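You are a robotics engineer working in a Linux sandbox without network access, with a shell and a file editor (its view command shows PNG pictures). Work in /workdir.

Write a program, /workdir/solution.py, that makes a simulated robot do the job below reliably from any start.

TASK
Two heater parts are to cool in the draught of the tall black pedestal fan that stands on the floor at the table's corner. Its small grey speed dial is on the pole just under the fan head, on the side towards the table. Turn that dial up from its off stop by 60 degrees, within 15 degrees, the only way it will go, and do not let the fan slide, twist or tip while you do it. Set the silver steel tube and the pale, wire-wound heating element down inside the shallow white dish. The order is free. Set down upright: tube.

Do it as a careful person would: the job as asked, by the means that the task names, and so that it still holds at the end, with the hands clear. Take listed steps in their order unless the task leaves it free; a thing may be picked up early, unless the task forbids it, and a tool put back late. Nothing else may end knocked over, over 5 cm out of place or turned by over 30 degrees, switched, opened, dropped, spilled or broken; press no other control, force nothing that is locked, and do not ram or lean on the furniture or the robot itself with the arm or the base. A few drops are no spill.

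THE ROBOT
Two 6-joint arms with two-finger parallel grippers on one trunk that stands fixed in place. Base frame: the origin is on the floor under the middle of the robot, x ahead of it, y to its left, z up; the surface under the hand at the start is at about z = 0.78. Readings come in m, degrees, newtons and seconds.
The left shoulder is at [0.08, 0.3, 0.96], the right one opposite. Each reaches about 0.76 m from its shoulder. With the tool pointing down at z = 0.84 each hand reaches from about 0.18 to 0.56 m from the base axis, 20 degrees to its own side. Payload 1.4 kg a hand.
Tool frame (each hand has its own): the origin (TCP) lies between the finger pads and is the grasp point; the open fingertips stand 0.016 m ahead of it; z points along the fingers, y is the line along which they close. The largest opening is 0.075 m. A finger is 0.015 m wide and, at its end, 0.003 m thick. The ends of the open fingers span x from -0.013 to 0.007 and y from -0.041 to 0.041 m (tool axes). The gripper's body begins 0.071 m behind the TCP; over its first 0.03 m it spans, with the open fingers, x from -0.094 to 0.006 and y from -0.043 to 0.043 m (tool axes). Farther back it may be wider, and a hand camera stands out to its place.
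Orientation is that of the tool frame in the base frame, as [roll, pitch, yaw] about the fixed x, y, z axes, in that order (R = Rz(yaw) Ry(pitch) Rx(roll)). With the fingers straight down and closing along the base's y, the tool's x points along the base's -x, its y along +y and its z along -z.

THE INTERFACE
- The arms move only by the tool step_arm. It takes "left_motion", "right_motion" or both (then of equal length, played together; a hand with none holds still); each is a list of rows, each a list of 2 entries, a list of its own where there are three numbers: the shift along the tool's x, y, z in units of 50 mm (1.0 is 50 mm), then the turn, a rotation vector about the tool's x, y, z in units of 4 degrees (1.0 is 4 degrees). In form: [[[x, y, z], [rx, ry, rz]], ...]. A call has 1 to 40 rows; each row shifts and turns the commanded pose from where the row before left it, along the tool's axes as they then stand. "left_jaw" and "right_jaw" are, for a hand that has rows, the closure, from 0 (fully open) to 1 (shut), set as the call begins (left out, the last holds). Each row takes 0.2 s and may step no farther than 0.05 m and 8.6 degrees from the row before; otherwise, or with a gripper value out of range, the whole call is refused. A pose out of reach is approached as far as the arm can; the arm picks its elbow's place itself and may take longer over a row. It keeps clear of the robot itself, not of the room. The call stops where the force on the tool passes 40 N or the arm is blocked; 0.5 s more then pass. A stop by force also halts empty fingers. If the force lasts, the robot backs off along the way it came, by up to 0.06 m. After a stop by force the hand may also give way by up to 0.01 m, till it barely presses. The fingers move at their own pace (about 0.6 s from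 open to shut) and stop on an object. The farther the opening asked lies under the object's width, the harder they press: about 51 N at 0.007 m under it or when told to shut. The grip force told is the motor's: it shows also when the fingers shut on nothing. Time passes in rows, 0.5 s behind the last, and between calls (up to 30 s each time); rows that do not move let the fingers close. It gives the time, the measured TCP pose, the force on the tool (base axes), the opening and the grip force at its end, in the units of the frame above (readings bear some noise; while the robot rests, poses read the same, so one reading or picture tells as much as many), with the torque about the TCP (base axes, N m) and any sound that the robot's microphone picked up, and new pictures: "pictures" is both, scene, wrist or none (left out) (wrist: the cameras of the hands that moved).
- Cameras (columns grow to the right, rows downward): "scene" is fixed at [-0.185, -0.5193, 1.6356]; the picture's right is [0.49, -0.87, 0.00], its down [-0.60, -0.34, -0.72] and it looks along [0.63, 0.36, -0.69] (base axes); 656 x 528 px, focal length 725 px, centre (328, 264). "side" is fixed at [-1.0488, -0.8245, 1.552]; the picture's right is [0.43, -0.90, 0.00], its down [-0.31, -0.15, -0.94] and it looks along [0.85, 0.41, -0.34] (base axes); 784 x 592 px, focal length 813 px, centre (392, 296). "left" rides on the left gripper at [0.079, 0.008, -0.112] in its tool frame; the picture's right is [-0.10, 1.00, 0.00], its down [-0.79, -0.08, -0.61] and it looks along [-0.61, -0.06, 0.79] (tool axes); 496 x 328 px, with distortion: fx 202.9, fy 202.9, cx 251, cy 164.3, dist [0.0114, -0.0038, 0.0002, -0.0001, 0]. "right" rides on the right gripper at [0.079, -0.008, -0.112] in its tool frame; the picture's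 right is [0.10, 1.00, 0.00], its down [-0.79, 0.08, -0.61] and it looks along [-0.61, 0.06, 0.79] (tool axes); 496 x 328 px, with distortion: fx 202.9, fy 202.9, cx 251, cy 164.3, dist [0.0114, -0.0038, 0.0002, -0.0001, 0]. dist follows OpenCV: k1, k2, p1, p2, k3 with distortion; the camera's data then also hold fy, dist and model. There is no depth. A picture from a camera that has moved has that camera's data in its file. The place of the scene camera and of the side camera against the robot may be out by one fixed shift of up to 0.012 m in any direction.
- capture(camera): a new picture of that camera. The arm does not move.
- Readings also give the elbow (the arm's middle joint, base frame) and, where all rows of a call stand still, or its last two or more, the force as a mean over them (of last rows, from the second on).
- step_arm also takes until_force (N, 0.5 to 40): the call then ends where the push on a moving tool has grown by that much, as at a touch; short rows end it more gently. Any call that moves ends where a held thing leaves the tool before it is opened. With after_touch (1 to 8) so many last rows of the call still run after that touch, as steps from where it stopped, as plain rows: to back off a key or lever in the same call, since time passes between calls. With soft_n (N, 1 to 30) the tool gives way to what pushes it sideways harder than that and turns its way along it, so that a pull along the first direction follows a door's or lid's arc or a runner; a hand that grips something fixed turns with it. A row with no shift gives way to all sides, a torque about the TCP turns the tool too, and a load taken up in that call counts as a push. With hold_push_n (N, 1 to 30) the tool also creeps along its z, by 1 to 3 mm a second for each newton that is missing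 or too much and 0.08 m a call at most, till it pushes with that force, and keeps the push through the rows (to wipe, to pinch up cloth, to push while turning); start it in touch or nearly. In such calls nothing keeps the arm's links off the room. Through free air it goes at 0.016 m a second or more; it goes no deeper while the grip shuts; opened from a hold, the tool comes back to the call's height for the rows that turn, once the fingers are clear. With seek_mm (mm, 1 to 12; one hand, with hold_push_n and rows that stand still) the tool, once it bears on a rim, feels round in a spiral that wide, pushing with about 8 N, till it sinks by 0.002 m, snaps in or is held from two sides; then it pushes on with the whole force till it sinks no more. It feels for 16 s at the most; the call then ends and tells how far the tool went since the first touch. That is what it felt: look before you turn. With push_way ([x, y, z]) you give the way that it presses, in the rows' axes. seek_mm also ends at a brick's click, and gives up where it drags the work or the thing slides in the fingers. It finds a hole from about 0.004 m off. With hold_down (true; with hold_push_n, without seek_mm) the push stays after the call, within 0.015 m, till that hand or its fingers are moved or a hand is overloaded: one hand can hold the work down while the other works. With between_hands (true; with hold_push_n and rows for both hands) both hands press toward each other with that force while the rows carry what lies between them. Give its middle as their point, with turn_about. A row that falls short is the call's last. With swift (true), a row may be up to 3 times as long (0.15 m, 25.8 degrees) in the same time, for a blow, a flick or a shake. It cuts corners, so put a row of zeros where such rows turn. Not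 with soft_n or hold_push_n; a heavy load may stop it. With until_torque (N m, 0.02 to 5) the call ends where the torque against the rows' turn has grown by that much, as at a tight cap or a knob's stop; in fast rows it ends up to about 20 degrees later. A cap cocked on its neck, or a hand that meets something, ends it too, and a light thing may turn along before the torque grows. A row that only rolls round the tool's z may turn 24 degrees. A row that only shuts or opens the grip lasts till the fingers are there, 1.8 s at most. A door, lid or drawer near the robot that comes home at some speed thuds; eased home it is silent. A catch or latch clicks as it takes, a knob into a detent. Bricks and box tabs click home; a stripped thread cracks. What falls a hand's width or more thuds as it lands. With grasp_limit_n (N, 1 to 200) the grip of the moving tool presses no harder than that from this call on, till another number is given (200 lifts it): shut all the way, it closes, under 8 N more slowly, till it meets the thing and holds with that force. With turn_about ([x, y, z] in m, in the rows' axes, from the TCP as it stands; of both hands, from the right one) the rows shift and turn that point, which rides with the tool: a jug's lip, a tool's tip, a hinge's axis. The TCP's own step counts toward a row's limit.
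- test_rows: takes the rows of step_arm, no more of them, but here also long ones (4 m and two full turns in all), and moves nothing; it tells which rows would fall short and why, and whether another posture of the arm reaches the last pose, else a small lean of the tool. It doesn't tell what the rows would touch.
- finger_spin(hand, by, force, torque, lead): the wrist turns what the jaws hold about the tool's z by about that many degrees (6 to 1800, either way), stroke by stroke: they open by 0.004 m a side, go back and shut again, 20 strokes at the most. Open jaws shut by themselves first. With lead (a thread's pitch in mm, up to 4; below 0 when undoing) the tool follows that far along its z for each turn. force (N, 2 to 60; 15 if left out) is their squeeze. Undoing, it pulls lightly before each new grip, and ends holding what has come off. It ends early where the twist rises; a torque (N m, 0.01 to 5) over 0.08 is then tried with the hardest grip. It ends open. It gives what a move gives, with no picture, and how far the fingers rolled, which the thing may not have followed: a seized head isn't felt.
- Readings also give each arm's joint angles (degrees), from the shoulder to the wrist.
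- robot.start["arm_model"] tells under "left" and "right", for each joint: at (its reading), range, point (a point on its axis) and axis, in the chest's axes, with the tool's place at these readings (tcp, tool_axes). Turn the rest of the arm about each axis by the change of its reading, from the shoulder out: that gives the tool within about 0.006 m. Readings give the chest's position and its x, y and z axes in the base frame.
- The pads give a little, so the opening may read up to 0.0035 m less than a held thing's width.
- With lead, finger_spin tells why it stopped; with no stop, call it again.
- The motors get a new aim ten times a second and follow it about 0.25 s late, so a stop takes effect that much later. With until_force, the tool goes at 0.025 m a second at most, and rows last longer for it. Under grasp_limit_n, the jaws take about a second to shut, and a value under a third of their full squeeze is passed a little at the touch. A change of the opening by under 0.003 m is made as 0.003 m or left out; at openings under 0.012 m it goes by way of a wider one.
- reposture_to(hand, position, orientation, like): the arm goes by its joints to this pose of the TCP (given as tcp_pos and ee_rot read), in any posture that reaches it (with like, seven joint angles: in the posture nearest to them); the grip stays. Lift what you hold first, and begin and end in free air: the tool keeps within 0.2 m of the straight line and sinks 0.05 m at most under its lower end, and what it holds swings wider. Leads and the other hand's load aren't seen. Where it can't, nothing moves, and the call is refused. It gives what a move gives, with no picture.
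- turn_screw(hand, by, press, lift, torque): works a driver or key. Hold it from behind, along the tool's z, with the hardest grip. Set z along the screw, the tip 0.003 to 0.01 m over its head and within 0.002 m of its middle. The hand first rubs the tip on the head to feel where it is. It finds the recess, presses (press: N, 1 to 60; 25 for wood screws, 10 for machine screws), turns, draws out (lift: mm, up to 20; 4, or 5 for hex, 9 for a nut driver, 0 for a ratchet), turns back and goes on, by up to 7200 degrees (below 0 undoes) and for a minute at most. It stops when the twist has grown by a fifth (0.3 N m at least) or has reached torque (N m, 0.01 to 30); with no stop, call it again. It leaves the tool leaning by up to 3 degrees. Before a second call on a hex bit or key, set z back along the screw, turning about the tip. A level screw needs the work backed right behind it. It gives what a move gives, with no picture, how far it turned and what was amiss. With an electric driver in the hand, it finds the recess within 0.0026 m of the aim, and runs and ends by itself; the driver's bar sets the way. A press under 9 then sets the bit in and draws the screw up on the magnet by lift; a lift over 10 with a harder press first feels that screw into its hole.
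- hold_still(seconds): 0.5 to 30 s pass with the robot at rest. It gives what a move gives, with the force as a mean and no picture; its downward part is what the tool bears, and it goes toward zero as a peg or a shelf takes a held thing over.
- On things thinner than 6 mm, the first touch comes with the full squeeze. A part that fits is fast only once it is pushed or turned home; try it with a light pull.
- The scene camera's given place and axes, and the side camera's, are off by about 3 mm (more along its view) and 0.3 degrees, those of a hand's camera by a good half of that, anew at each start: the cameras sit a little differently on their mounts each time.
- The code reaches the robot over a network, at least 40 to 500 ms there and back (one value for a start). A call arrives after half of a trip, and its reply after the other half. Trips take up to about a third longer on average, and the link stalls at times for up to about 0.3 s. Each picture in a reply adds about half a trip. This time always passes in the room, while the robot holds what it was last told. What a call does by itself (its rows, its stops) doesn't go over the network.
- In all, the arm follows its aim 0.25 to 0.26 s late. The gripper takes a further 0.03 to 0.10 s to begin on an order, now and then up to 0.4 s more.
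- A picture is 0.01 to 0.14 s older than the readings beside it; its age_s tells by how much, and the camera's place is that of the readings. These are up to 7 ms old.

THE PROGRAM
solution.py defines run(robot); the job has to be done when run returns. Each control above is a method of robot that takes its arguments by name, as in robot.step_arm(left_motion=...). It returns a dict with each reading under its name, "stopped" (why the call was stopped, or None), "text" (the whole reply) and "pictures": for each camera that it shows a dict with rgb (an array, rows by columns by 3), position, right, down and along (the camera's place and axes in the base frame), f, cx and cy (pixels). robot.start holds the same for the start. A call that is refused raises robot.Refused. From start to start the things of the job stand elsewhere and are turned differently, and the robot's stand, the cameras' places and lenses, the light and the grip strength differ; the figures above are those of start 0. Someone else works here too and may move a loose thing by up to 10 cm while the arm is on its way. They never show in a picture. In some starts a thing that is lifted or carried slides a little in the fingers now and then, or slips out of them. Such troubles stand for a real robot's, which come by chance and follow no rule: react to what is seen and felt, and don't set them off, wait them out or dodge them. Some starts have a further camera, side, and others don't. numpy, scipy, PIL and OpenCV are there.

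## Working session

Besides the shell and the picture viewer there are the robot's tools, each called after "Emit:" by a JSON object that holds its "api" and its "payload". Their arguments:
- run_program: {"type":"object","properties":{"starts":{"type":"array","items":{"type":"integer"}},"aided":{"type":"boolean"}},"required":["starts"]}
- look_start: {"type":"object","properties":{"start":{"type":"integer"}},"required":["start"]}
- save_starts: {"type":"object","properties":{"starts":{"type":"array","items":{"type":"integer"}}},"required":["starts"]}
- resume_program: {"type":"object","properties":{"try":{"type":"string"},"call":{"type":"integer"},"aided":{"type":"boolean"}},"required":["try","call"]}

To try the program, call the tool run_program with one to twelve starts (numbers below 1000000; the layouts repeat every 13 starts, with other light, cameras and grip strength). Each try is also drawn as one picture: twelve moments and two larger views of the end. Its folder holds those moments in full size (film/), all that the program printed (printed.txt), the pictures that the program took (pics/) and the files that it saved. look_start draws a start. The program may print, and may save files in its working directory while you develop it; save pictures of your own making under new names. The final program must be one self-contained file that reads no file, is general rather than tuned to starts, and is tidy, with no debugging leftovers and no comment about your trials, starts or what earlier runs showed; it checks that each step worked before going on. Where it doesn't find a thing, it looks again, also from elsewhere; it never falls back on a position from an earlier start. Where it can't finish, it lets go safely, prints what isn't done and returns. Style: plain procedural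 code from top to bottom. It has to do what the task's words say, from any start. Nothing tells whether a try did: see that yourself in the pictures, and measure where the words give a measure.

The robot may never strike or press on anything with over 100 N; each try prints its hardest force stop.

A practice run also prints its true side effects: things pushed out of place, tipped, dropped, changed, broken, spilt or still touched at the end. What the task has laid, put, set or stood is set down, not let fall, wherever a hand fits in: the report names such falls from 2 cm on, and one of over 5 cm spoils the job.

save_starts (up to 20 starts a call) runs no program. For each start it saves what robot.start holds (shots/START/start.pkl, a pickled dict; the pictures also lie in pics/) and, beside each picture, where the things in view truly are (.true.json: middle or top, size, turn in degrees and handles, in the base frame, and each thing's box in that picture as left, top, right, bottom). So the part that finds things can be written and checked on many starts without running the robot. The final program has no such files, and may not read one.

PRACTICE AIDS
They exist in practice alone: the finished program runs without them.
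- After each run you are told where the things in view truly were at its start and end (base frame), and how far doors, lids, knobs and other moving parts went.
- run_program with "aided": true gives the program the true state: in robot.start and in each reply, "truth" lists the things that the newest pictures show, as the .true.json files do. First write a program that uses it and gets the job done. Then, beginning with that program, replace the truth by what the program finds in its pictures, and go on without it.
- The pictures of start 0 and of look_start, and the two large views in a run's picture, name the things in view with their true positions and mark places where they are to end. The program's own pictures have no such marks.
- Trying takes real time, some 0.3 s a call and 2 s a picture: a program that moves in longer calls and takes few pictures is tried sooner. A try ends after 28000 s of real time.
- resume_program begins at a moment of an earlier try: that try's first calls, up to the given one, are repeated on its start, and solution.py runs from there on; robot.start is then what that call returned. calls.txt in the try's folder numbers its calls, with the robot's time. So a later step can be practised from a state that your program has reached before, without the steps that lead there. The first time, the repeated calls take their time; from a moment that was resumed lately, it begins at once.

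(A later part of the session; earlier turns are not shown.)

```bash
cd /workdir/runs/016_start5; ls; wc -l debug.txt; grep -n "INJECT\|dropped" debug.txt; awk 'f||/INJECT/{f=1;print}' debug.txt | cut -c1-230 | head -90
```

```text
calls.txt
debug.txt
film
film.png
log.pkl
looks.pkl
pics
printed.txt
solution.py
490 debug.txt
101:INJECT tube 0.9881026509561377
102:dropped t 234.8 None F [-4.9, -1.1, -0.4] w 0.0 35.0 
INJECT tube 0.9881026509561377
dropped t 234.8 None F [-4.9, -1.1, -0.4] w 0.0 35.0 
tally {'bench': [86.0, 94.0], 'fan': [169.0, 243.0], 'dish': [123.0, 147.0], 'element': [41.0, 58.0]}
LOOK 18 call 68 t 234.8 seen ['be', 'fa', 'di', 'el']  di [3, -2, 0] el [3, -1, 1]
tally {'bench': [106.0, 115.0], 'fan': [183.0, 268.0], 'dish': [167.0, 198.0], 'element': [72.0, 93.0]}
find tube [   0.765   -0.218 -179.524    0.803    0.1     79.122] 7 [24. 56.] 1.0 [-13, -9, -5, -6, 1, 3, 3, 2, 7, 1, -6, 1, -17]
find tube [  0.584  -0.188 122.799   0.8     0.031  89.977] 3 [17. 38.] 1.0 [-13, -9, -5, -6, 1, 3, 3, 2, 7, 1, -6, 1, -17]
find tube [  0.584  -0.188 123.199   0.8     0.036  89.986] 3 [17. 39.] 1.0 [-13, -9, -5, -6, 1, 3, 3, 2, 7, 1, -6, 1, -17]
find tube [  0.563  -0.204 125.273   0.8     0.036  89.986] 2 [12. 30.] 1.0 [-13, -9, -5, -6, 1, 3, 3, 2, 7, 1, -6, 1, -17]
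find tube [  0.656  -0.142 140.579   0.789  -0.12   27.465] 1 [17. 52.] 1.0 [-13, -9, -5, -6, 1, 3, 3, 2, 7, 1, -6, 1, -17]
find tube [  0.621  -0.166 130.202   0.798  -0.446  67.333] 1 [15. 45.] 1.0 [-13, -9, -5, -6, 1, 3, 3, 2, 7, 1, -6, 1, -17]
find tube [  0.588  -0.187 124.48    0.8     0.036  89.986] 1 [15. 40.] 1.0 [-13, -9, -5, -6, 1, 3, 3, 2, 7, 1, -6, 1, -17]
find tube [ 0.68  -0.115 35.692  0.78  -0.036 -0.016] -5 [16. 68.] 1.12 [-13, -9, -5, -6, 1, 3, 3, 2, 7, 1, -6, 1, -17]
find tube [  0.667  -0.119 135.967   0.794  -0.305  36.739] -6 [ 5. 36.] 1.0 [-13, -9, -5, -6, 1, 3, 3, 2, 7, 1, -6, 1, -17]
find tube [ 0.68  -0.114 27.457  0.78  -0.036 -0.016] -6 [14. 66.] 1.11 [-13, -9, -5, -6, 1, 3, 3, 2, 7, 1, -6, 1, -17]
find tube [ 0.661 -0.121 55.664  0.78  -0.035 -0.015] -9 [12. 67.] 1.1 [-13, -9, -5, -6, 1, 3, 3, 2, 7, 1, -6, 1, -17]
find tube [ 0.66  -0.124 56.979  0.78  -0.034 -0.015] -13 [16. 71.] 1.09 [-13, -9, -5, -6, 1, 3, 3, 2, 7, 1, -6, 1, -17]
find tube [ 0.743 -0.156  0.075  0.78  -0.    -0.   ] -17 [11. 94.] 0.25 [-13, -9, -5, -6, 1, 3, 3, 2, 7, 1, -6, 1, -17]
LOOK 19 call 71 t 242.7 seen ['be', 'fa', 'di', 'el']  di [2, -2, 0] el [2, -1, 1]
tally {'bench': [108.0, 115.0], 'fan': [196.0, 270.0], 'dish': [177.0, 199.0], 'element': [75.0, 94.0]}
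find tube [   0.769   -0.214 -172.521    0.803   -0.084   83.951] 17 [37. 57.] 1.0 [-14, -16, -6, -6, 16, 16, 1, 3, 7, 1, 17, -6, -19]
tally {'bench': [108.0, 115.0], 'fan': [196.0, 270.0], 'dish': [177.0, 199.0], 'element': [70.0, 88.0], 'tube': [56.0, 82.0]}
LOOK 20 call 73 t 251.8 seen ['be', 'fa', 'di', 'el', 'tu']  di [3, -1, 0] el [3, -1, 1] tu [-23, -5, 5]
tally {'bench': [100.0, 105.0], 'fan': [159.0, 230.0], 'dish': [204.0, 226.0], 'element': [96.0, 122.0], 'tube': [55.0, 80.0]}
LOOK 21 call 76 t 263.7 seen ['be', 'fa', 'di', 'el', 'tu']  di [3, -2, 0] el [3, -2, 1] tu [-23, -6, 4]
tally {'bench': [34.0, 53.0], 'fan': [89.0, 175.0], 'dish': [169.0, 255.0], 'element': [182.0, 354.0]}
find tube [   0.791   -0.21  -173.24     0.804    0.056   90.019] 21 [ 68. 140.] 1.0 [-12, -13, -6, -15, 17, 21, 6, 1, 2, 0, 12, 13, 10]
find tube [   0.788   -0.21  -174.313    0.804    0.056   90.018] 17 [ 65. 140.] 1.0 [-12, -13, -6, -15, 17, 21, 6, 1, 2, 0, 12, 13, 10]
find tube [   0.79    -0.208 -175.006    0.799    1.946   90.092] 13 [ 71. 144.] 1.0 [-12, -13, -6, -15, 17, 21, 6, 1, 2, 0, 12, 13, 10]
find tube [  0.777  -0.207 179.042   0.801   0.108  83.253] 12 [ 55. 127.] 1.0 [-12, -13, -6, -15, 17, 21, 6, 1, 2, 0, 12, 13, 10]
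find tube [   0.775   -0.209 -182.211    0.805   -0.126   86.741] 10 [ 54. 134.] 1.0 [-12, -13, -6, -15, 17, 21, 6, 1, 2, 0, 12, 13, 10]
find tube [  0.773  -0.212 174.19    0.804   0.056  90.017] 6 [ 49. 130.] 1.0 [-12, -13, -6, -15, 17, 21, 6, 1, 2, 0, 12, 13, 10]
find tube [  0.763  -0.228 169.745   0.838  -0.443 111.   ] 2 [ 50. 158.] 1.0 [-12, -13, -6, -15, 17, 21, 6, 1, 2, 0, 12, 13, 10]
find tube [  0.764  -0.209 173.137   0.804   0.056  90.013] 1 [ 43. 139.] 1.0 [-12, -13, -6, -15, 17, 21, 6, 1, 2, 0, 12, 13, 10]
find tube [  0.773  -0.214 173.281   0.796   0.525  84.693] 0 [ 49. 132.] 1.0 [-12, -13, -6, -15, 17, 21, 6, 1, 2, 0, 12, 13, 10]
find tube [   0.876   -0.196 -170.207    0.781   -0.055   -0.014] -6 [24. 97.] 0.67 [-12, -13, -6, -15, 17, 21, 6, 1, 2, 0, 12, 13, 10]
find tube [   0.802   -0.064 -102.399    0.781   -0.056   -0.016] -12 [ 30. 140.] 1.36 [-12, -13, -6, -15, 17, 21, 6, 1, 2, 0, 12, 13, 10]
find tube [ 0.894 -0.142 20.824  0.781 -0.055 -0.015] -13 [ 24. 122.] 1.87 [-12, -13, -6, -15, 17, 21, 6, 1, 2, 0, 12, 13, 10]
find tube [  0.781  -0.166 -96.625   0.785  -0.055  -0.015] -15 [ 72. 288.] 0.18 [-12, -13, -6, -15, 17, 21, 6, 1, 2, 0, 12, 13, 10]
LOOK 22 call 86 t 292.8 seen ['be', 'fa', 'di', 'el']  di [3, -2, 0] el [3, -1, 1]
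tally {'bench': [97.0, 102.0], 'fan': [155.0, 223.0], 'dish': [190.0, 220.0], 'element': [102.0, 129.0]}
find tube [  0.779  -0.181 -81.805   0.791   1.66   29.082] 9 [26. 49.] 1.0 [-7, -9, 0, -10, 2, 1, 2, -4, 3, -3, 9, 3, 9]
tally {'bench': [97.0, 102.0], 'fan': [155.0, 224.0], 'dish': [191.0, 220.0], 'element': [84.0, 107.0], 'tube': [42.0, 76.0]}
LOOK 23 call 89 t 309.8 seen ['be', 'fa', 'di', 'el', 'tu']  di [3, -1, 0] el [3, -1, 1] tu [-30, -25, 31]
tally {'bench': [93.0, 100.0], 'fan': [150.0, 221.0], 'dish': [186.0, 211.0], 'element': [86.0, 108.0], 'tube': [33.0, 72.0]}
find tube [  0.776  -0.189 -87.134   0.79   -2.235  25.763] 15 [31. 50.] 1.0 [4, 3, 4, 4, 3, 4, -1, -3, 0, -1, 3, 11, 15]
LOOK 24 call 91 t 319.2 seen ['be', 'fa', 'di', 'el', 'tu']  di [4, 0, 0] el [4, 0, 1] tu [-31, -26, 31]
tally {'bench': [34.0, 35.0], 'fan': [3.0, 12.0], 'dish': [90.0, 101.0], 'element': [61.0, 69.0]}
find tube [ 0.767 -0.127  0.83   0.804 -0.056 89.984] 14 [21. 24.] 1.0 [-2, 0, 0, -3, 14, 12, 13, 12, 4, 11, 6, 4, 5]
find tube [ 0.768 -0.126  0.219  0.804 -0.056 89.984] 13 [22. 24.] 1.0 [-2, 0, 0, -3, 14, 12, 13, 12, 4, 11, 6, 4, 5]
find tube [   0.769   -0.214 -178.672    0.804    0.056   90.016] 12 [19. 19.] 1.0 [-2, 0, 0, -3, 14, 12, 13, 12, 4, 11, 6, 4, 5]
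find tube [   0.769   -0.215 -178.83     0.804    0.056   90.016] 12 [19. 19.] 1.0 [-2, 0, 0, -3, 14, 12, 13, 12, 4, 11, 6, 4, 5]
find tube [  0.771  -0.161 -35.033   0.796   0.5    39.055] 11 [17. 22.] 1.0 [-2, 0, 0, -3, 14, 12, 13, 12, 4, 11, 6, 4, 5]
find tube [  0.771  -0.182 -45.084   0.795   0.536  32.87 ] 6 [18. 25.] 1.0 [-2, 0, 0, -3, 14, 12, 13, 12, 4, 11, 6, 4, 5]
find tube [  0.774  -0.189 -85.267   0.792  -0.968  25.543] 5 [14. 27.] 1.0 [-2, 0, 0, -3, 14, 12, 13, 12, 4, 11, 6, 4, 5]
find tube [  0.823  -0.137 -27.961   0.797  -0.934  39.703] 4 [13. 31.] 1.0 [-2, 0, 0, -3, 14, 12, 13, 12, 4, 11, 6, 4, 5]
find tube [  0.8    -0.125 -37.391   0.797   1.168  36.662] 4 [14. 31.] 1.0 [-2, 0, 0, -3, 14, 12, 13, 12, 4, 11, 6, 4, 5]
find tube [ 0.685 -0.215 56.964  0.784 -0.056 -0.016] 0 [11. 36.] 0.46 [-2, 0, 0, -3, 14, 12, 13, 12, 4, 11, 6, 4, 5]
find tube [   0.684   -0.217 -135.338    0.784   -0.056   -0.015] 0 [10. 34.] 0.51 [-2, 0, 0, -3, 14, 12, 13, 12, 4, 11, 6, 4, 5]
find tube [ 0.75  -0.112 41.944  0.785 -0.056 -0.016] -2 [ 5. 24.] 0.69 [-2, 0, 0, -3, 14, 12, 13, 12, 4, 11, 6, 4, 5]
find tube [   0.75    -0.111 -139.44     0.785   -0.056   -0.015] -3 [ 5. 27.] 0.66 [-2, 0, 0, -3, 14, 12, 13, 12, 4, 11, 6, 4, 5]
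LOOK 25 call 92 t 325.2 seen ['be', 'di', 'el']  di [4, 0, 0] el [4, 1, 1]
tally {'bench': [94.0, 101.0], 'fan': [158.0, 229.0], 'dish': [170.0, 194.0], 'element': [129.0, 162.0]}
find tube [  0.763  -0.219 176.928   0.803  -0.002  76.98 ] 10 [27. 55.] 1.0 [-1, -3, -3, 0, 0, 4, 0, 5, -3, 10, 1, 9, 6]
find tube [  0.531  -0.387 161.016   0.796   0.48   57.807] 9 [13. 13.] 1.0 [-1, -3, -3, 0, 0, 4, 0, 5, -3, 10, 1, 9, 6]
find tube [  0.776  -0.19  -88.225   0.792  -2.675  26.942] 6 [26. 65.] 1.0 [-1, -3, -3, 0, 0, 4, 0, 5, -3, 10, 1, 9, 6]
find tube [   0.789   -0.214 -172.752    0.804    0.055   90.033] 5 [22. 55.] 1.0 [-1, -3, -3, 0, 0, 4, 0, 5, -3, 10, 1, 9, 6]
find tube [ 0.78  -0.115 -8.843  0.804 -0.063 90.   ] 4 [21. 56.] 1.0 [-1, -3, -3, 0, 0, 4, 0, 5, -3, 10, 1, 9, 6]
find tube [  0.662  -0.139 146.648   0.791  -1.292  26.464] 1 [11. 29.] 1.0 [-1, -3, -3, 0, 0, 4, 0, 5, -3, 10, 1, 9, 6]
find tube [  0.5    -0.156 -57.212   0.8    -0.045  90.045] 0 [0. 0.] 1.0 [-1, -3, -3, 0, 0, 4, 0, 5, -3, 10, 1, 9, 6]
find tube [  0.499  -0.156 -54.72    0.8    -0.055  90.031] 0 [0. 0.] 1.0 [-1, -3, -3, 0, 0, 4, 0, 5, -3, 10, 1, 9, 6]
find tube [  0.681  -0.11  -97.667   0.78   -0.061  -0.017] 0 [ 7. 24.] 0.0 [-1, -3, -3, 0, 0, 4, 0, 5, -3, 10, 1, 9, 6]
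find tube [ 0.681 -0.111 -8.334  0.78  -0.061 -0.017] -1 [ 8. 26.] 0.0 [-1, -3, -3, 0, 0, 4, 0, 5, -3, 10, 1, 9, 6]
find tube [ 0.68  -0.111 75.514  0.78  -0.061 -0.017] -3 [ 6. 24.] 0.0 [-1, -3, -3, 0, 0, 4, 0, 5, -3, 10, 1, 9, 6]
find tube [   0.68    -0.11  -162.099    0.78    -0.061   -0.017] -3 [ 6. 23.] 0.0 [-1, -3, -3, 0, 0, 4, 0, 5, -3, 10, 1, 9, 6]
find tube [  0.632  -0.157 136.42    0.798  -0.057  68.131] -3 [ 6. 30.] 1.0 [-1, -3, -3, 0, 0, 4, 0, 5, -3, 10, 1, 9, 6]
LOOK 26 call 95 t 332.4 seen ['be', 'fa', 'di', 'el']  di [3, -1, 0] el [3, -1, 1]
tally {'bench': [105.0, 113.0], 'fan': [145.0, 209.0], 'dish': [196.0, 225.0], 'element': [101.0, 133.0]}
find tube [   0.767   -0.208 -173.997    0.804   -0.146   85.02 ] 17 [37. 57.] 1.0 [-4, -4, -4, -6, 16, 17, 6, 15, 15, 17, 4, 6, 10]
tally {'bench': [104.0, 112.0], 'fan': [145.0, 209.0], 'dish': [194.0, 226.0], 'element': [96.0, 125.0], 'tube': [55.0, 83.0]}
LOOK 27 call 98 t 341.9 seen ['be', 'fa', 'di', 'el', 'tu']  di [3, -1, 0] el [3, -1, 1] tu [-23, 1, 5]
tally {'bench': [77.0, 83.0], 'fan': [153.0, 221.0], 'dish': [186.0, 204.0], 'element': [102.0, 125.0], 'tube': [49.0, 85.0]}
find tube [   0.766   -0.21  -177.068    0.806   -0.534   87.603] 16 [34. 57.] 1.0 [1, 1, 0, 4, 3, -1, 4, 6, -1, 0, 5, 3, 16]
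LOOK 28 call 100 t 350.7 seen ['be', 'fa', 'di', 'el', 'tu']  di [3, -1, 0] el [3, -1, 1] tu [-23, 0, 5]
tally {'bench': [43.0, 67.0], 'fan': [106.0, 201.0], 'dish': [191.0, 282.0], 'element': [186.0, 368.0]}
find tube [   0.783   -0.208 -176.519    0.806   -0.526   87.624] 18 [ 67. 140.] 1.0 [-17, -15, -16, -13, 16, 8, 9, 7, 9, 1, -2, 2, 18]
find tube [  0.773  -0.21  176.208   0.804   0.071  90.024] 16 [ 59. 143.] 1.0 [-17, -15, -16, -13, 16, 8, 9, 7, 9, 1, -2, 2, 18]
find tube [   0.781   -0.208 -178.487    0.798    0.173   85.208] 9 [ 60. 136.] 1.0 [-17, -15, -16, -13, 16, 8, 9, 7, 9, 1, -2, 2, 18]
find tube [  0.777  -0.209 177.523   0.804   0.071  90.026] 9 [ 58. 150.] 1.0 [-17, -15, -16, -13, 16, 8, 9, 7, 9, 1, -2, 2, 18]
find tube [  0.767  -0.215 172.235   0.804   0.071  90.025] 8 [ 55. 154.] 1.0 [-17, -15, -16, -13, 16, 8, 9, 7, 9, 1, -2, 2, 18]
```

```bash
cd /workdir/dev; cat show.py tr.py tv.py lib.py | head -150
```

```text
from tv import *
def loadrun(run):
    return pickle.load(open(f'/workdir/runs/{run}/log.pkl','rb')),pickle.load(open(f'/workdir/runs/{run}/looks.pkl','rb'))
if __name__=='__main__':
    L,K=loadrun(sys.argv[1]); ims=[]
    for a in sys.argv[2:]:
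        i,_,cam=a.partition(':'); k=K[int(i)]; r=L[k['call']][2]
        cam=cam or [h for h in HANDS if h in r['pictures']][0]
        im=overlay(make_view(r,cam),k['state'],k['known'],k=1.0 if cam not in HANDS else 1.2); cv2.putText(im,a,(5,20),0,.6,(0,255,255)); ims.append(im)
    cv2.imwrite('/workdir/v/a.png',grid(ims,min(3,len(ims))))
from show import *
run,name=sys.argv[1:3]; L,K=loadrun(run); last=None
for i,(n,k,r) in enumerate(L):
    T=truth(r.get('truth',[]))
    if name in T:
        c=np.array(T[name]['centre'])
        if last is None or np.linalg.norm(c-last)>0.002: print(i,r['t'],c,T[name].get('yaw'),T[name].get('tilt'),'tcp',r['right_tcp_pos'],'w',r['right_width'],r.get('heard'))
        last=c
import main
from main import *
from lib import truth, load, grid, gam, room2base
import pickle, time, sys
np.set_printoptions(precision=3,suppress=True,linewidth=220)
def truth_places(T):
    R,t=room2base(T); n=R@np.array([0.5,-0.8660254,0]); pole=np.array(T['dial']['centre'])-0.0455*n; c=R@[0.25,-0.2597,0]+t
    P={'fan':np.r_[pole[:2],np.degrees(np.arctan2(n[1],n[0]))],'bench':np.r_[c[:2],np.degrees(np.arctan2(R[1,0],R[0,0]))]}
    for k in THINGS:
        if k in T: P[k]=np.r_[T[k]['centre'][:2],T[k]['yaw']]
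    P={k:np.r_[v,0 if k=='fan' else TABLE_Z,0,0] for k,v in P.items()}
    return P
def err(name,a,b):
    per={'dish':180,'element':180,'tube':1e-9}.get(name,360)
    return np.r_[(a[:2]-b[:2])*1000,(a[2]-b[2]+per/2)%per-per/2]
def overlay(view,state,names,k=1,known=None):
    im=cv2.resize(gam(np.clip(np.exp(view['image'])-10,0,255)[:,:,::-1],0.7),None,fx=k,fy=k,interpolation=cv2.INTER_CUBIC)
    im[cv2.resize(view['free'],None,fx=k,fy=k)<0.5]//=2
    for n in names:
        e=visible_edges(state,view,n,known or names)
        if not len(e): continue
        p,nn,o,w=find_edges(view,eyes_of(state,view,n),e,2)
        for a,ww in zip(p,w*np.exp(-(o/1.5)**2)): cv2.circle(im,((a+0.5)*k-0.5).round().astype(int).tolist(),1,(0,255,0) if ww>0.4 else (0,0,255),-1 if k>1 else 1)
    return im
import pickle, json, numpy as np, cv2
def load(s):
    d=pickle.load(open(f'/workdir/shots/{s}/start.pkl','rb'))
    t=json.load(open(f'/workdir/shots/{s}/pics/000_scene.true.json'))['things']
    return d,truth(t)
def truth(t):
    T={}
    for x in t:
        n=x['name']
        if 'dial' in n: T['dial']=x
        elif 'element' in n: T['element']=x
        elif 'tube' in n: T['tube']=x
        elif 'dish' in n and 'centre' in x: T['dish']=x
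    return T
def Rz(a):
    c,s=np.cos(a),np.sin(a); return np.array([[c,-s,0],[s,c,0],[0,0,1.]])
def room2base(T):
    a=T['dial']['axis']; ang=np.round(np.degrees(np.arctan2(a[1],a[0]))/15)*15-120
    R=Rz(np.radians(ang)); t=np.array(T['dial']['centre'])-R@np.array([0.623,0.11,0.955])
    return R,t
def camR(p): return np.array([p['right'],p['down'],p['along']],float)
def proj(p,P):
    q=(np.asarray(P,float)-np.array(p['position']))@camR(p).T
    x=q[...,0]/q[...,2]; y=q[...,1]/q[...,2]
    if 'dist' in p:
        k1,k2,p1,p2,k3=p['dist']; r=x*x+y*y; g=1+k1*r+k2*r*r+k3*r**3
        x,y=x*g+2*p1*x*y+p2*(r+2*x*x),y*g+p1*(r+2*y*y)+2*p2*x*y
    return np.stack([p['f']*x+p['cx'],p.get('fy',p['f'])*y+p['cy']],-1)
def ray(p,uv):
    uv=np.asarray(uv,float); x=(uv[...,0]-p['cx'])/p['f']; y=(uv[...,1]-p['cy'])/p.get('fy',p['f'])
    if 'dist' in p:
        k1,k2=p['dist'][:2]; x0,y0=x,y
        for _ in range(4):
            r=x*x+y*y; g=1+k1*r+k2*r*r; x,y=x0/g,y0/g
    d=np.stack([x,y,np.ones_like(x)],-1)@camR(p); return d/np.linalg.norm(d,axis=-1,keepdims=True)
def onz(p,uv,z):
    d=ray(p,uv); o=np.array(p['position']); return o+d*((z-o[2])/d[...,2])[...,None]
def tri(rays):
    A=np.zeros((3,3));b=np.zeros(3)
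    for o,d in rays:
        M=np.eye(3)-np.outer(d,d); A+=M; b+=M@o
    x=np.linalg.solve(A,b); return x,[round(float(np.linalg.norm(np.cross(x-o,d))),4) for o,d in rays]
def draw(im,p,P,col=(0,255,255),k=1,closed=False,off=(0,0)):
    P=np.asarray(P,float)
    z=(P-np.array(p['position']))@np.array(p['along'])
    uv=(proj(p,P)-np.array(off)+0.5)*k-0.5
    n=len(P)
    for i in range(n if closed else n-1):
        j=(i+1)%n
        if z[i]>0.02 and z[j]>0.02 and np.abs(uv[[i,j]]).max()<2e4:
            cv2.line(im,tuple(np.round(uv[i]*16).astype(int).tolist()),tuple(np.round(uv[j]*16).astype(int).tolist()),col,1,cv2.LINE_AA,4)
def gam(im,g=0.6): return (255*(im/255.)**g).astype(np.uint8)
def grid(ims,n):
    H=max(i.shape[0] for i in ims); W=max(i.shape[1] for i in ims)
    M=np.zeros((H*((len(ims)+n-1)//n),W*n,3),np.uint8)
    for k,i in enumerate(ims): M[k//n*H:k//n*H+i.shape[0],k%n*W:k%n*W+i.shape[1]]=i
    return M
n0=np.array([0.5,-0.8660254,0]); u0=np.array([0.8660254,0.5,0]); zz=np.array([0,0,1.])
def circ(c,a,b,r,N=48):
    t=np.linspace(0,2*np.pi,N+1)[:,None]; return c+r*(np.cos(t)*a+np.sin(t)*b)
def box(c,ax,h,N=6):
    L=[]
    for i in range(3):
        j,k=(i+1)%3,(i+2)%3
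        for a in(-1,1):
            for b in(-1,1):
                o=c+a*h[j]*ax[j]+b*h[k]*ax[k]; L.append(np.linspace(o-h[i]*ax[i],o+h[i]*ax[i],N))
    return L
def truth_curves(T):
    R,t=room2base(T); I=np.eye(3)
    D=np.array([0.623,0.11,0.955]); pole=D-0.053*n0; pole[2]=0
    C=[circ(pole+0.02*zz,n0,u0,0.2),np.linspace(pole,pole+1.18*zz,30),circ(D+0.005*n0,u0,zz,0.014),np.linspace([1.5,-0.252,0.78],[0.25,-0.252,0.78],30),np.linspace([0.25,-0.252,0.78],[0.25,-0.62,0.78],30)]
    C=[c@R.T+t for c in C]
    for k in('element','dish'):
        if k in T: C+=box(np.array(T[k]['centre']),Rz(np.radians(T[k]['yaw'])).T,np.array(T[k]['size'])/2)
    if 'tube' in T:
        c=np.array(T['tube']['centre'])
        C+=[circ(c+0.0475*zz,I[0],I[1],0.0175),circ(c-0.0475*zz,I[0],I[1],0.019)]
    return C
```

```bash
cd /workdir/dev; python show.py 016_start5 21 23 24 25 28 ; python tr.py 016_start5 tube; cp /workdir/v/a.png /workdir/v/a5.png; cd ../runs/016_start12; grep -n "INJECT\|dropped\|^plan\|^LOOK\|^take\|^shut\|groove" debug.txt | awk 'f||/INJECT/{f=1;print}' | cut -c1-220 | head -70
```

```text
0 0.0 [ 0.451 -0.307  0.827] -74.0 0 tcp [0.3949, -0.297, 0.8859] w 0.075 None
62 218.8 [ 0.449 -0.309  0.828] -74.0 0 tcp [0.4514, -0.3106, 0.8404] w 0.038 None
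63 221.4 [ 0.449 -0.308  0.895] -74.0 1 tcp [0.4518, -0.3083, 0.9091] w 0.038 None
65 228.7 [ 0.742 -0.158  0.91 ] -12.0 1 tcp [0.7486, -0.1614, 0.9201] w 0.038 None
66 229.9 [ 0.786 -0.162  0.803] -176.0 90 tcp [0.7504, -0.1553, 0.9185] w 0.058 None
36:INJECT tube 0.8122297092012426
37:dropped t 94.0 None F [-2.1, -0.2, 0.5] w 0.0 24.9 
39:LOOK 6 call 18 t 94.0 seen ['be', 'fa', 'di', 'el']  di [-1, -1, 0] el [-2, 0, 1]
54:LOOK 7 call 21 t 102.0 seen ['be', 'fa', 'di', 'el']  di [0, 0, 0] el [-2, 0, 1]
59:LOOK 8 call 23 t 109.9 seen ['be', 'fa', 'di', 'el', 'tu']  di [0, 0, 0] el [-2, 0, 1] tu [126, 255, -4]
62:LOOK 9 call 25 t 119.2 seen ['be', 'fa', 'di', 'el', 'tu']  di [-1, 0, 0] el [-2, 0, 1] tu [126, 255, -4]
66:LOOK 10 call 26 t 126.0 seen ['be', 'di', 'tu']  di [-1, 0, 0] el [-2, 0, 1] tu [7, 11, 0]
67:grooves []
71:LOOK 11 call 34 t 153.1 seen ['be', 'fa', 'di', 'tu']  di [0, 1, 1] el [-1, 0, 1] tu [0, 3, 0]
72:grooves [[0.0, 0.0], [0.0, 0.7], [0.0, 0.36]]
73:plan [('element', 'dish'), ('tube', 'dish')] 101.74 3.56 [[0.77, -0.97, 0.15, 0.64, -0.03, -0.47, -0.25], [0.62, 1.0, 0.03, -0.09, -0.43, -0.0, -1.0]]
74:plan [('tube', 'dish'), ('element', 'dish')] 97.9 3.52 [[0.62, 1.0, 0.78, 0.67, -0.29, 0.09, -1.0], [0.7, -0.91, 0.03, -0.4, 0.02, -0.49, -0.24]]
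75:plan [('element', 'bench'), ('element', 'dish'), ('tube', 'dish')] 103.4 3.51 [[0.27, -0.23, 0.42, -1.0, 0.27, 0.68, -0.43], [0.75, 0.94, 0.89, 0.69, 0.01, 0.57, -0.58], [0.6, 1.0, 0.54, -0.83, -0.77, 0.04, -1.0]]
76:plan [('element', 'bench'), ('tube', 'dish'), ('element', 'dish')] 97.72 3.57 [[0.53, 0.39, -0.19, -0.93, 1.0, -0.08, -0.39], [0.62, 1.0, 0.03, 0.68, -0.2, 0.1, -1.0], [0.73, -0.6, 0.22, -0.47, 0.04, -0.46, -0.25]]
77:plan [('tube', 'bench'), ('element', 'dish'), ('tube', 'dish')] 84.5 3.15 [[0.31, -1.0, -0.11, -1.0, 1.0, 0.41, 1.0], [0.76, -0.34, -0.21, -0.07, 0.02, -0.44, -0.17], [0.98, 0.75, -0.45, -0.73, -0.27, -0.12, 0.22]]
78:plan [('tube', 'bench'), ('tube', 'dish'), ('element', 'dish')] 85.9 3.43 [[0.62, 1.0, -0.84, -1.0, 1.0, 0.55, 1.0], [0.8, -0.41, -0.24, -0.61, 0.53, -0.26, -0.65], [0.76, -0.92, -0.04, 0.56, -0.0, -0.49, 0.52]]
79:plan [('tube', 'side'), ('element', 'dish'), ('tube', 'dish')] 5.89 1.29 [[0.75, -0.96, 0.28, -1.0, 0.65, -0.31, -0.57], [0.72, -0.67, -0.04, -0.47, 0.04, -0.5, -0.32], [-0.18, 0.97, 0.66, 0.66, -0.26, 0.13, -0.63]]
80:plan [('tube', 'side'), ('tube', 'dish'), ('element', 'dish')] 6.22 1.16 [[0.77, -0.66, 0.45, -1.0, 0.47, -0.29, -0.46], [-0.15, 1.0, 0.87, 0.57, -0.14, 0.0, -0.21], [0.7, -1.0, -0.27, -0.38, 0.05, -0.44, 0.44]]
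81:plan [('element', 'dish')] 2.6 0.83 [[0.75, -1.0, -0.03, 0.67, 0.0, -0.46, -0.0]]
83:LOOK 12 call 37 t 190.7 seen ['be', 'fa', 'di', 'el', 'tu']  di [0, 1, 1] el [-2, 1, 1] tu [0, 3, 0]
84:take 0.035 True t 190.7 None F [3.4, 0.7, -0.6] w 0.0565 0.0  off [-24.2  -7.7  64.7] 0.3
86:LOOK 13 call 39 t 194.2 seen ['fa', 'di', 'el']  di [0, 1, 1] el [-2, 1, 1] tu [0, 3, 0]
87:take 0 True t 194.2 None F [-3.5, -0.9, 1.8] w 0.0565 0.1  off [-16.3  -2.7  32.2] 0.1
88:shut t 200.4 None F [-1.2, 1.3, 1.2] w 0.0305 21.9  off [2.8 0.7 2.3] 0.8
91:LOOK 14 call 43 t 203.6 seen ['be', 'fa', 'di', 'tu']  di [0, 0, 1] el [-3, 1, 3] tu [0, 1, 0]
95:LOOK 15 call 45 t 211.0 seen ['be', 'fa', 'di', 'tu']  di [0, 0, 1] el [-3, -1, 6] tu [0, 0, 0]
105:LOOK 16 call 53 t 223.6 seen ['be', 'fa', 'di']  di [0, 0, 1] el [-4, 2, 3] tu [0, 0, 0]
108:LOOK 17 call 57 t 237.0 seen ['be', 'fa', 'di', 'el', 'tu']  di [0, 0, 1] el [-1, 2, 1] tu [-2, -1, 0]
112:LOOK 18 call 63 t 258.7 seen ['be', 'fa', 'di', 'el', 'tu']  di [-1, 0, 1] el [-2, 2, 1] tu [-3, 0, 0]
113:grooves [[0.0, 0.0], [0.36, 0.04], [0.45, 0.01]]
114:plan [('tube', 'dish')] 94.05 3.57 [[0.62, 1.0, 0.46, -0.05, -0.42, 0.01, -1.0]]
115:plan [('tube', 'bench'), ('tube', 'dish')] 79.69 3.23 [[0.54, 0.71, -0.58, -0.93, 1.0, 0.5, 1.0], [0.88, 0.21, -0.23, -0.34, 0.33, -0.16, 0.31]]
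116:plan [('tube', 'side'), ('tube', 'dish')] 3.32 1.02 [[0.74, -0.67, 0.52, -1.0, 0.74, -0.33, -0.13], [-0.18, 0.95, 0.56, -0.3, 0.01, -0.08, -0.64]]
124:LOOK 19 call 66 t 285.7 seen ['be', 'di', 'el', 'tu']  di [0, 1, 1] el [-2, 2, 1] tu [-53, -93, 11]
125:take 0.035 True t 285.7 None F [4.7, 0.9, -1.2] w 0.0635 0.1  off [ 7.6 98.8 42.2] 61.8
129:LOOK 20 call 70 t 300.0 seen ['be', 'fa', 'di', 'el', 'tu']  di [-1, 0, 1] el [-2, 1, 1] tu [-1, 1, 0]
131:LOOK 21 call 72 t 310.0 seen ['be', 'fa', 'di', 'el', 'tu']  di [-1, 0, 1] el [-2, 2, 1] tu [-1, 1, 0]
135:LOOK 22 call 79 t 321.8 seen ['be', 'di', 'el', 'tu']  di [-1, 1, 1] el [-1, 2, 1] tu [-2, 1, 0]
136:grooves [[0.0, 0.05], [0.0, 0.0], [0.0, 0.01]]
140:LOOK 23 call 86 t 342.0 seen ['be', 'di', 'el', 'tu']  di [-1, 1, 1] el [-1, 2, 1] tu [-1, -1, 0]
141:grooves [[0.0, 0.0], [0.34, 0.0], [0.0, 0.01]]
142:plan [('tube', 'dish')] 97.47 3.59 [[0.63, 1.0, 0.26, -0.04, -0.43, 0.02, -1.0]]
143:plan [('tube', 'bench'), ('tube', 'dish')] 77.92 3.18 [[0.34, -1.0, -0.3, -1.0, 1.0, 0.41, 1.0], [0.91, -0.05, -0.59, -0.54, -0.18, 0.13, 0.35]]
144:plan [('tube', 'side'), ('tube', 'dish')] 3.92 1.08 [[0.77, -0.67, 0.48, -1.0, 0.73, -0.32, -0.25], [-0.23, 0.81, 0.17, -0.47, -0.23, 0.06, -0.64]]
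148:LOOK 24 call 89 t 365.8 seen ['be', 'di', 'el', 'tu']  di [0, 1, 1] el [-1, 2, 1] tu [55, 38, 10]
149:take 0.035 True t 365.8 None F [1.1, 0.8, -1.1] w 0.0635 0.1  off [-90.6  -0.9  44.6] 57.2
153:LOOK 25 call 93 t 379.5 seen ['be', 'fa', 'di', 'el', 'tu']  di [0, 1, 1] el [-1, 2, 1] tu [-42, -11, 31]
157:LOOK 26 call 95 t 388.0 seen ['be', 'fa', 'di', 'el', 'tu']  di [0, 0, 1] el [-1, 1, 1] tu [-1, 1, 0]
161:LOOK 27 call 103 t 407.1 seen ['be', 'di', 'el', 'tu']  di [0, 0, 1] el [-1, 1, 1] tu [-1, 1, 0]
162:grooves [[0.0, 0.0], [0.0, 0.03], [0.0, 0.01]]
166:LOOK 28 call 111 t 430.9 seen ['be', 'di', 'el', 'tu']  di [0, 0, 1] el [-1, 1, 1] tu [-1, -3, -1]
167:grooves [[0.0, 0.01], [0.0, 0.0], [0.0, 0.01]]
171:LOOK 29 call 119 t 453.1 seen ['be', 'di', 'el', 'tu']  di [0, 0, 1] el [-1, 1, 1] tu [-1, -1, 0]
172:grooves [[0.0, 0.01], [0.0, 0.01], [0.0, 0.0]]
173:plan [('tube', 'dish')] 9.28 1.77 [[-0.74, 0.47, -0.94, -0.7, 0.84, -0.17, -0.55]]
174:plan [('tube', 'bench'), ('tube', 'dish')] 2.21 1.09 [[-0.77, 0.4, -0.44, -1.0, -0.36, 0.13, -0.29], [0.84, 0.05, -0.47, -0.45, 0.35, 0.04, 0.15]]
175:plan [('tube', 'side'), ('tube', 'dish')] 2.44 1.08 [[-0.77, 0.39, -0.34, -0.89, 1.0, 0.72, -0.29], [-0.37, 0.56, 0.95, -0.48, 0.4, -0.03, 0.18]]
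179:LOOK 30 call 122 t 479.3 seen ['be', 'di', 'el', 'tu']  di [1, 0, 1] el [-1, 1, 1] tu [53, 41, 11]
180:take 0.035 True t 479.3 None F [7.3, 1.4, -0.3] w 0.0635 0.1  off [-88.2  -3.4  46.3] 60.9
184:LOOK 31 call 126 t 492.9 seen ['be', 'fa', 'di', 'el', 'tu']  di [0, 1, 1] el [-1, 2, 1] tu [8, 11, -1]
187:LOOK 32 call 128 t 501.7 seen ['be', 'fa', 'di', 'el', 'tu']  di [0, 0, 1] el [-1, 1, 1] tu [8, 11, 0]
191:LOOK 33 call 136 t 524.6 seen ['di', 'el', 'tu']  di [0, 0, 1] el [-1, 0, 1] tu [6, 6, -1]
192:grooves [[0.0, 0.0], [0.0, 0.0], [0.0, 0.0]]
196:LOOK 34 call 147 t 556.7 seen ['be', 'fa', 'di', 'el', 'tu']  di [0, 0, 1] el [-1, 1, 1] tu [-9, -4, 13]
197:grooves [[0.18, 0.51], [0.0, 0.0], [0.0, 0.0], [0.0, 0.0]]
198:plan [('tube', 'dish')] 48.96 3.23 [[0.56, 1.0, 0.94, -0.19, -0.38, -0.04, -1.0]]
199:plan [('tube', 'bench'), ('tube', 'dish')] 47.96 2.98 [[0.25, -1.0, 0.77, -0.95, 1.0, 0.45, -1.0], [0.91, 0.39, -0.53, -0.53, 0.38, -0.01, 0.09]]
200:plan [('tube', 'side'), ('tube', 'dish')] 2.43 0.83 [[0.58, 0.37, 0.26, -1.0, 0.62, -0.39, -1.0], [-0.32, 0.47, 0.66, -0.56, -0.38, 0.05, -0.33]]
204:LOOK 35 call 150 t 589.7 seen ['di', 'el', 'tu']  di [0, 0, 1] el [-2, 0, 1] tu [-23, -55, -5]
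205:take 0.035 True t 589.7 None F [1.1, 0.8, 1.3] w 0.0635 0.1  off [-32.9  71.6  87.7] 46.3
```

View /workdir/v/a5.png

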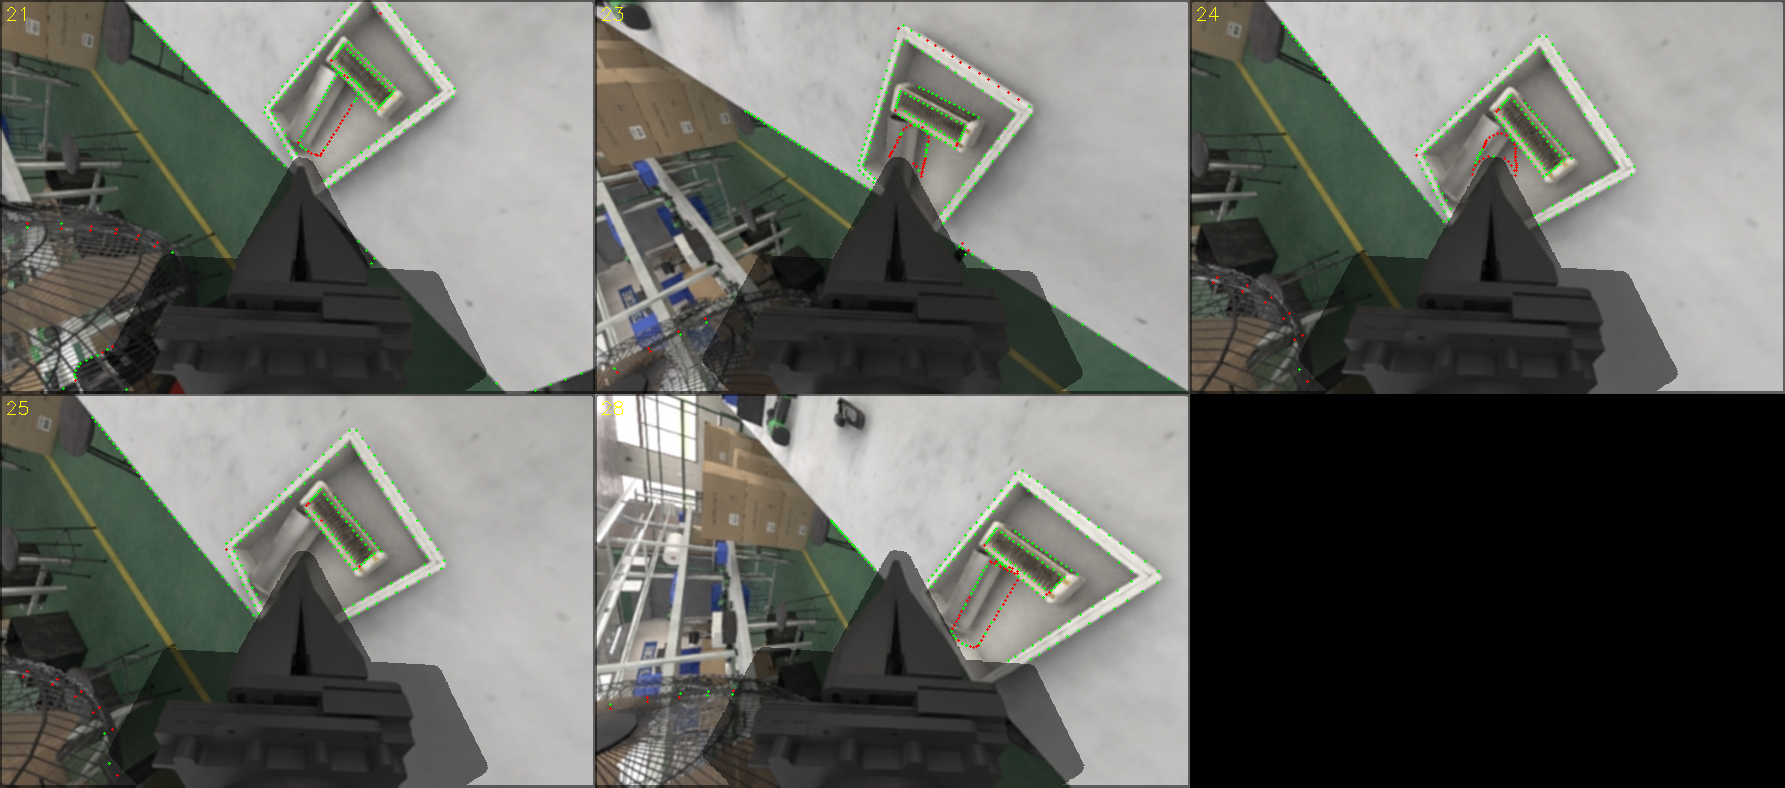

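```bash
cd /workdir/dev; python show.py 016_start12 18 19 22 24 30 35; cd ../runs/016_start4; grep -n "INJECT\|dropped\|^plan\|^LOOK\|^take\|^shut\|groove" debug.txt | awk 'f||/INJECT/{f=1;print}' | cut -c1-160 | head -60
```

```text
63:INJECT tube 0.7307871432900003
64:dropped t 147.2 None F [-3.0, 0.8, 0.9] w 0.0 40.2 
66:LOOK 12 call 44 t 147.2 seen ['be', 'fa', 'di', 'el']  di [1, 0, 0] el [-1, 0, 0]
71:LOOK 13 call 46 t 153.6 seen ['be', 'fa', 'di', 'el', 'tu']  di [1, 0, 0] el [0, 1, 0] tu [22, -552, 738]
75:LOOK 14 call 48 t 164.2 seen ['be', 'fa', 'di', 'el', 'tu']  di [1, 0, 0] el [0, 1, 0] tu [25, -553, 738]
79:LOOK 15 call 57 t 192.0 seen ['di', 'el', 'tu']  di [0, 0, 0] el [0, 1, 0] tu [-11, -674, 734]
80:grooves [[0.02, 0.0], [0.0, 0.0], [0.0, 0.0], [0.0, 0.0]]
84:LOOK 16 call 68 t 237.8 seen ['be', 'di', 'el', 'tu']  di [1, 0, 0] el [0, 1, 0] tu [49, -423, 745]
85:grooves [[0.0, 0.0], [0.0, 0.0], [0.0, 0.0], [0.0, 0.0]]
89:LOOK 17 call 78 t 277.7 seen ['be', 'fa', 'di', 'el', 'tu']  di [1, 0, 0] el [0, 0, 0] tu [8, -455, 757]
90:grooves [[0.16, 0.0], [0.0, 0.39], [0.05, 1.0], [0.76, 0.0]]
91:plan [('tube', 'dish')] 11.53 1.85 [[-0.58, -1.0, 0.05, 0.59, -0.4, 0.07, 1.0]]
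92:plan [('tube', 'bench'), ('tube', 'dish')] 9.87 1.94 [[-0.43, -1.0, 0.28, -0.73, 0.72, 0.03, 1.0], [0.62, -0.12, -0.52, 0.57, 0.3, -0.08, -0.3]]
93:plan [('tube', 'side'), ('tube', 'dish')] 9.78 1.99 [[-0.67, -1.0, -0.25, -0.76, -0.19, 0.41, -1.0], [-0.36, 0.46, 0.63, 0.56, -0.26, -0.21, -0.05]]
108:LOOK 18 call 81 t 303.4 seen ['be', 'fa', 'di', 'el']  di [1, -1, 0] el [0, 0, 0]
123:LOOK 19 call 83 t 311.4 seen ['be', 'fa', 'di', 'el']  di [1, -1, 0] el [0, 0, 0]
127:LOOK 20 call 85 t 319.7 seen ['be', 'fa', 'di', 'el', 'tu']  di [1, -1, 0] el [0, 0, 0] tu [-13, -524, 757]
140:LOOK 21 call 87 t 328.5 seen ['be', 'fa', 'di', 'el', 'tu']  di [1, -1, 0] el [0, 0, 0] tu [-13, -523, 757]
144:LOOK 22 call 97 t 362.5 seen ['be', 'fa', 'di', 'el', 'tu']  di [2, -1, 0] el [1, 0, 0] tu [50, -428, 749]
145:grooves [[0.0, 0.0], [0.0, 0.15], [0.0, 0.0], [0.0, 0.0]]
149:LOOK 23 call 108 t 402.5 seen ['be', 'di', 'el', 'tu']  di [1, -1, 0] el [1, -1, 0] tu [55, -515, 738]
150:grooves [[0.29, 0.0], [0.0, 0.0], [0.0, 0.0], [0.0, 0.0]]
154:LOOK 24 call 119 t 430.8 seen ['di', 'el', 'tu']  di [1, -1, 0] el [1, -1, 0] tu [57, -519, 738]
155:grooves [[1.0, 0.0], [1.0, 1.0], [0.78, 0.0], [1.0, 0.31]]
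156:plan [('tube', 'dish')] 1.63 0.95 [[-0.61, 0.7, -0.05, 0.73, 0.64, 0.27, -0.11]]
157:plan [('tube', 'bench'), ('tube', 'dish')] 0.46 0.68 [[-0.67, 0.18, -0.16, -0.41, 0.79, 0.82, -0.11], [0.73, 0.08, -0.67, 0.6, 0.01, 0.02, 0.14]]
158:plan [('tube', 'side'), ('tube', 'dish')] 0.64 0.67 [[-0.65, 0.32, -0.36, -0.56, 0.85, -0.69, -0.12], [-0.37, 0.45, 0.09, 0.56, 0.24, -0.06, 0.15]]
161:LOOK 25 call 122 t 459.8 seen ['be', 'di', 'el', 'tu']  di [2, 0, 0] el [2, 1, 0] tu [56, -522, 738]
162:take 0.035 True t 459.8 None F [4.4, -2.4, -0.7] w 0.063 0.0  off [-24.6   4.3  62.5] 1.2
166:LOOK 26 call 124 t 466.2 seen ['be', 'di', 'el', 'tu']  di [3, 0, 0] el [1, 1, 0] tu [218, -670, 734]
167:take 0 True t 466.2 None F [-5.9, 2.7, 0.2] w 0.063 0.0  off [-174.9  149.2   38.4] 1.4
182:LOOK 27 call 128 t 480.1 seen ['be', 'fa', 'di', 'el']  di [2, 0, 0] el [1, 1, 0]
186:LOOK 28 call 130 t 488.0 seen ['be', 'fa', 'di', 'el', 'tu']  di [2, 0, 0] el [1, 1, 0] tu [-191, -635, 756]
188:LOOK 29 call 132 t 497.3 seen ['be', 'fa', 'di', 'el', 'tu']  di [2, 0, 0] el [2, 1, 0] tu [-191, -635, 756]
192:LOOK 30 call 140 t 513.1 seen ['be', 'di', 'el', 'tu']  di [2, 0, 0] el [1, 1, 0] tu [-376, -351, 735]
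193:grooves [[0.0, 0.0], [0.0, 0.0], [0.0, 0.0]]
197:LOOK 31 call 150 t 545.3 seen ['be', 'fa', 'di', 'tu']  el [1, 1, 1] tu [-241, -600, 742]
198:grooves [[0.04, 0.18], [0.0, 0.0], [0.01, 0.2], [0.0, 0.0]]
199:plan [('tube', 'dish')] 2.82 1.05 [[-0.39, 0.83, 0.55, 0.58, -0.32, -0.04, 1.0]]
200:plan [('tube', 'bench'), ('tube', 'dish')] 2.82 1.05 [[-0.39, 0.82, 0.78, -0.24, -0.35, 0.47, 1.0], [0.84, 0.02, -0.75, 0.57, -0.16, 0.31, 0.05]]
201:plan [('tube', 'side'), ('tube', 'dish')] 1.97 1.05 [[-0.15, -0.11, 0.79, -0.95, 0.57, 0.39, 1.0], [-0.37, 0.39, 0.91, 0.58, -0.07, -0.24, 0.11]]
217:LOOK 32 call 153 t 572.9 seen ['be']  di [2, 0, 0] el [1, 1, 0]
218:take 0.035 False t 572.9 None F [-4.0, 4.0, -0.8] w 0.063 0.0  off [-0.5  0.  67.8] 0.4
222:LOOK 33 call 157 t 584.2 seen ['be', 'fa', 'di', 'el', 'tu']  di [2, 0, 0] el [0, 1, 0] tu [-321, -644, 735]
224:LOOK 34 call 159 t 594.6 seen ['be', 'fa', 'di', 'el', 'tu']  di [1, 0, 0] el [1, 1, 0] tu [-321, -644, 735]
239:LOOK 35 call 170 t 624.2 seen ['be', 'di']  el [1, 1, 0]
244:LOOK 36 call 173 t 640.2 seen ['be', 'fa', 'di', 'el', 'tu']  el [1, 1, 0] tu [-320, -679, 735]
246:LOOK 37 call 175 t 655.5 seen ['be', 'fa', 'di', 'el', 'tu']  di [2, 0, 0] el [1, 1, 0] tu [-320, -679, 735]
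250:LOOK 38 call 184 t 680.6 seen ['be', 'tu']  el [0, 1, 0] tu [-318, -655, 734]
251:grooves [[0.0, 0.0], [0.01, 0.0], [0.03, 0.0]]
266:LOOK 39 call 195 t 713.0 seen ['be']  di [1, 0, 0] el [0, 1, 0]
270:LOOK 40 call 198 t 729.3 seen ['be', 'fa', 'di', 'el', 'tu']  el [0, 1, 0] tu [31, -400, 756]
285:LOOK 41 call 200 t 744.2 seen ['be', 'fa', 'di', 'el']  di [1, 0, 0] el [0, 1, 0] tu [32, -401, 754]
289:LOOK 42 call 206 t 765.3 seen ['be', 'fa', 'di', 'el', 'tu']  di [1, 0, 0] el [1, 1, 0] tu [6, -444, 738]
290:grooves [[0.14, 0.0], [0.85, 0.0]]
291:plan [('tube', 'dish')] 31.31 2.31 [[0.24, 1.0, -0.26, 0.96, 0.94, -0.41, 1.0]]
292:plan [('tube', 'bench'), ('tube', 'dish')] 36.29 2.97 [[0.06, -1.0, 0.02, -0.14, 1.0, 0.17, -1.0], [0.79, -0.1, -0.38, 0.63, -0.39, -0.25, 0.03]]
293:plan [('tube', 'side'), ('tube', 'dish')] 9.89 2.02 [[0.75, 0.7, 0.44, -0.93, 1.0, -0.49, -1.0], [-0.34, 0.5, 0.7, 0.6, 0.05, -0.11, -0.08]]
302:LOOK 43 call 209 t 784.5 seen ['be', 'fa', 'di', 'el', 'tu']  di [1, 0, 0] el [0, 1, 0] tu [-12, -528, 752]
307:LOOK 44 call 211 t 794.2 seen ['be', 'fa', 'di', 'el', 'tu']  di [1, 0, 0] el [0, 1, 0] tu [-12, -529, 751]
```

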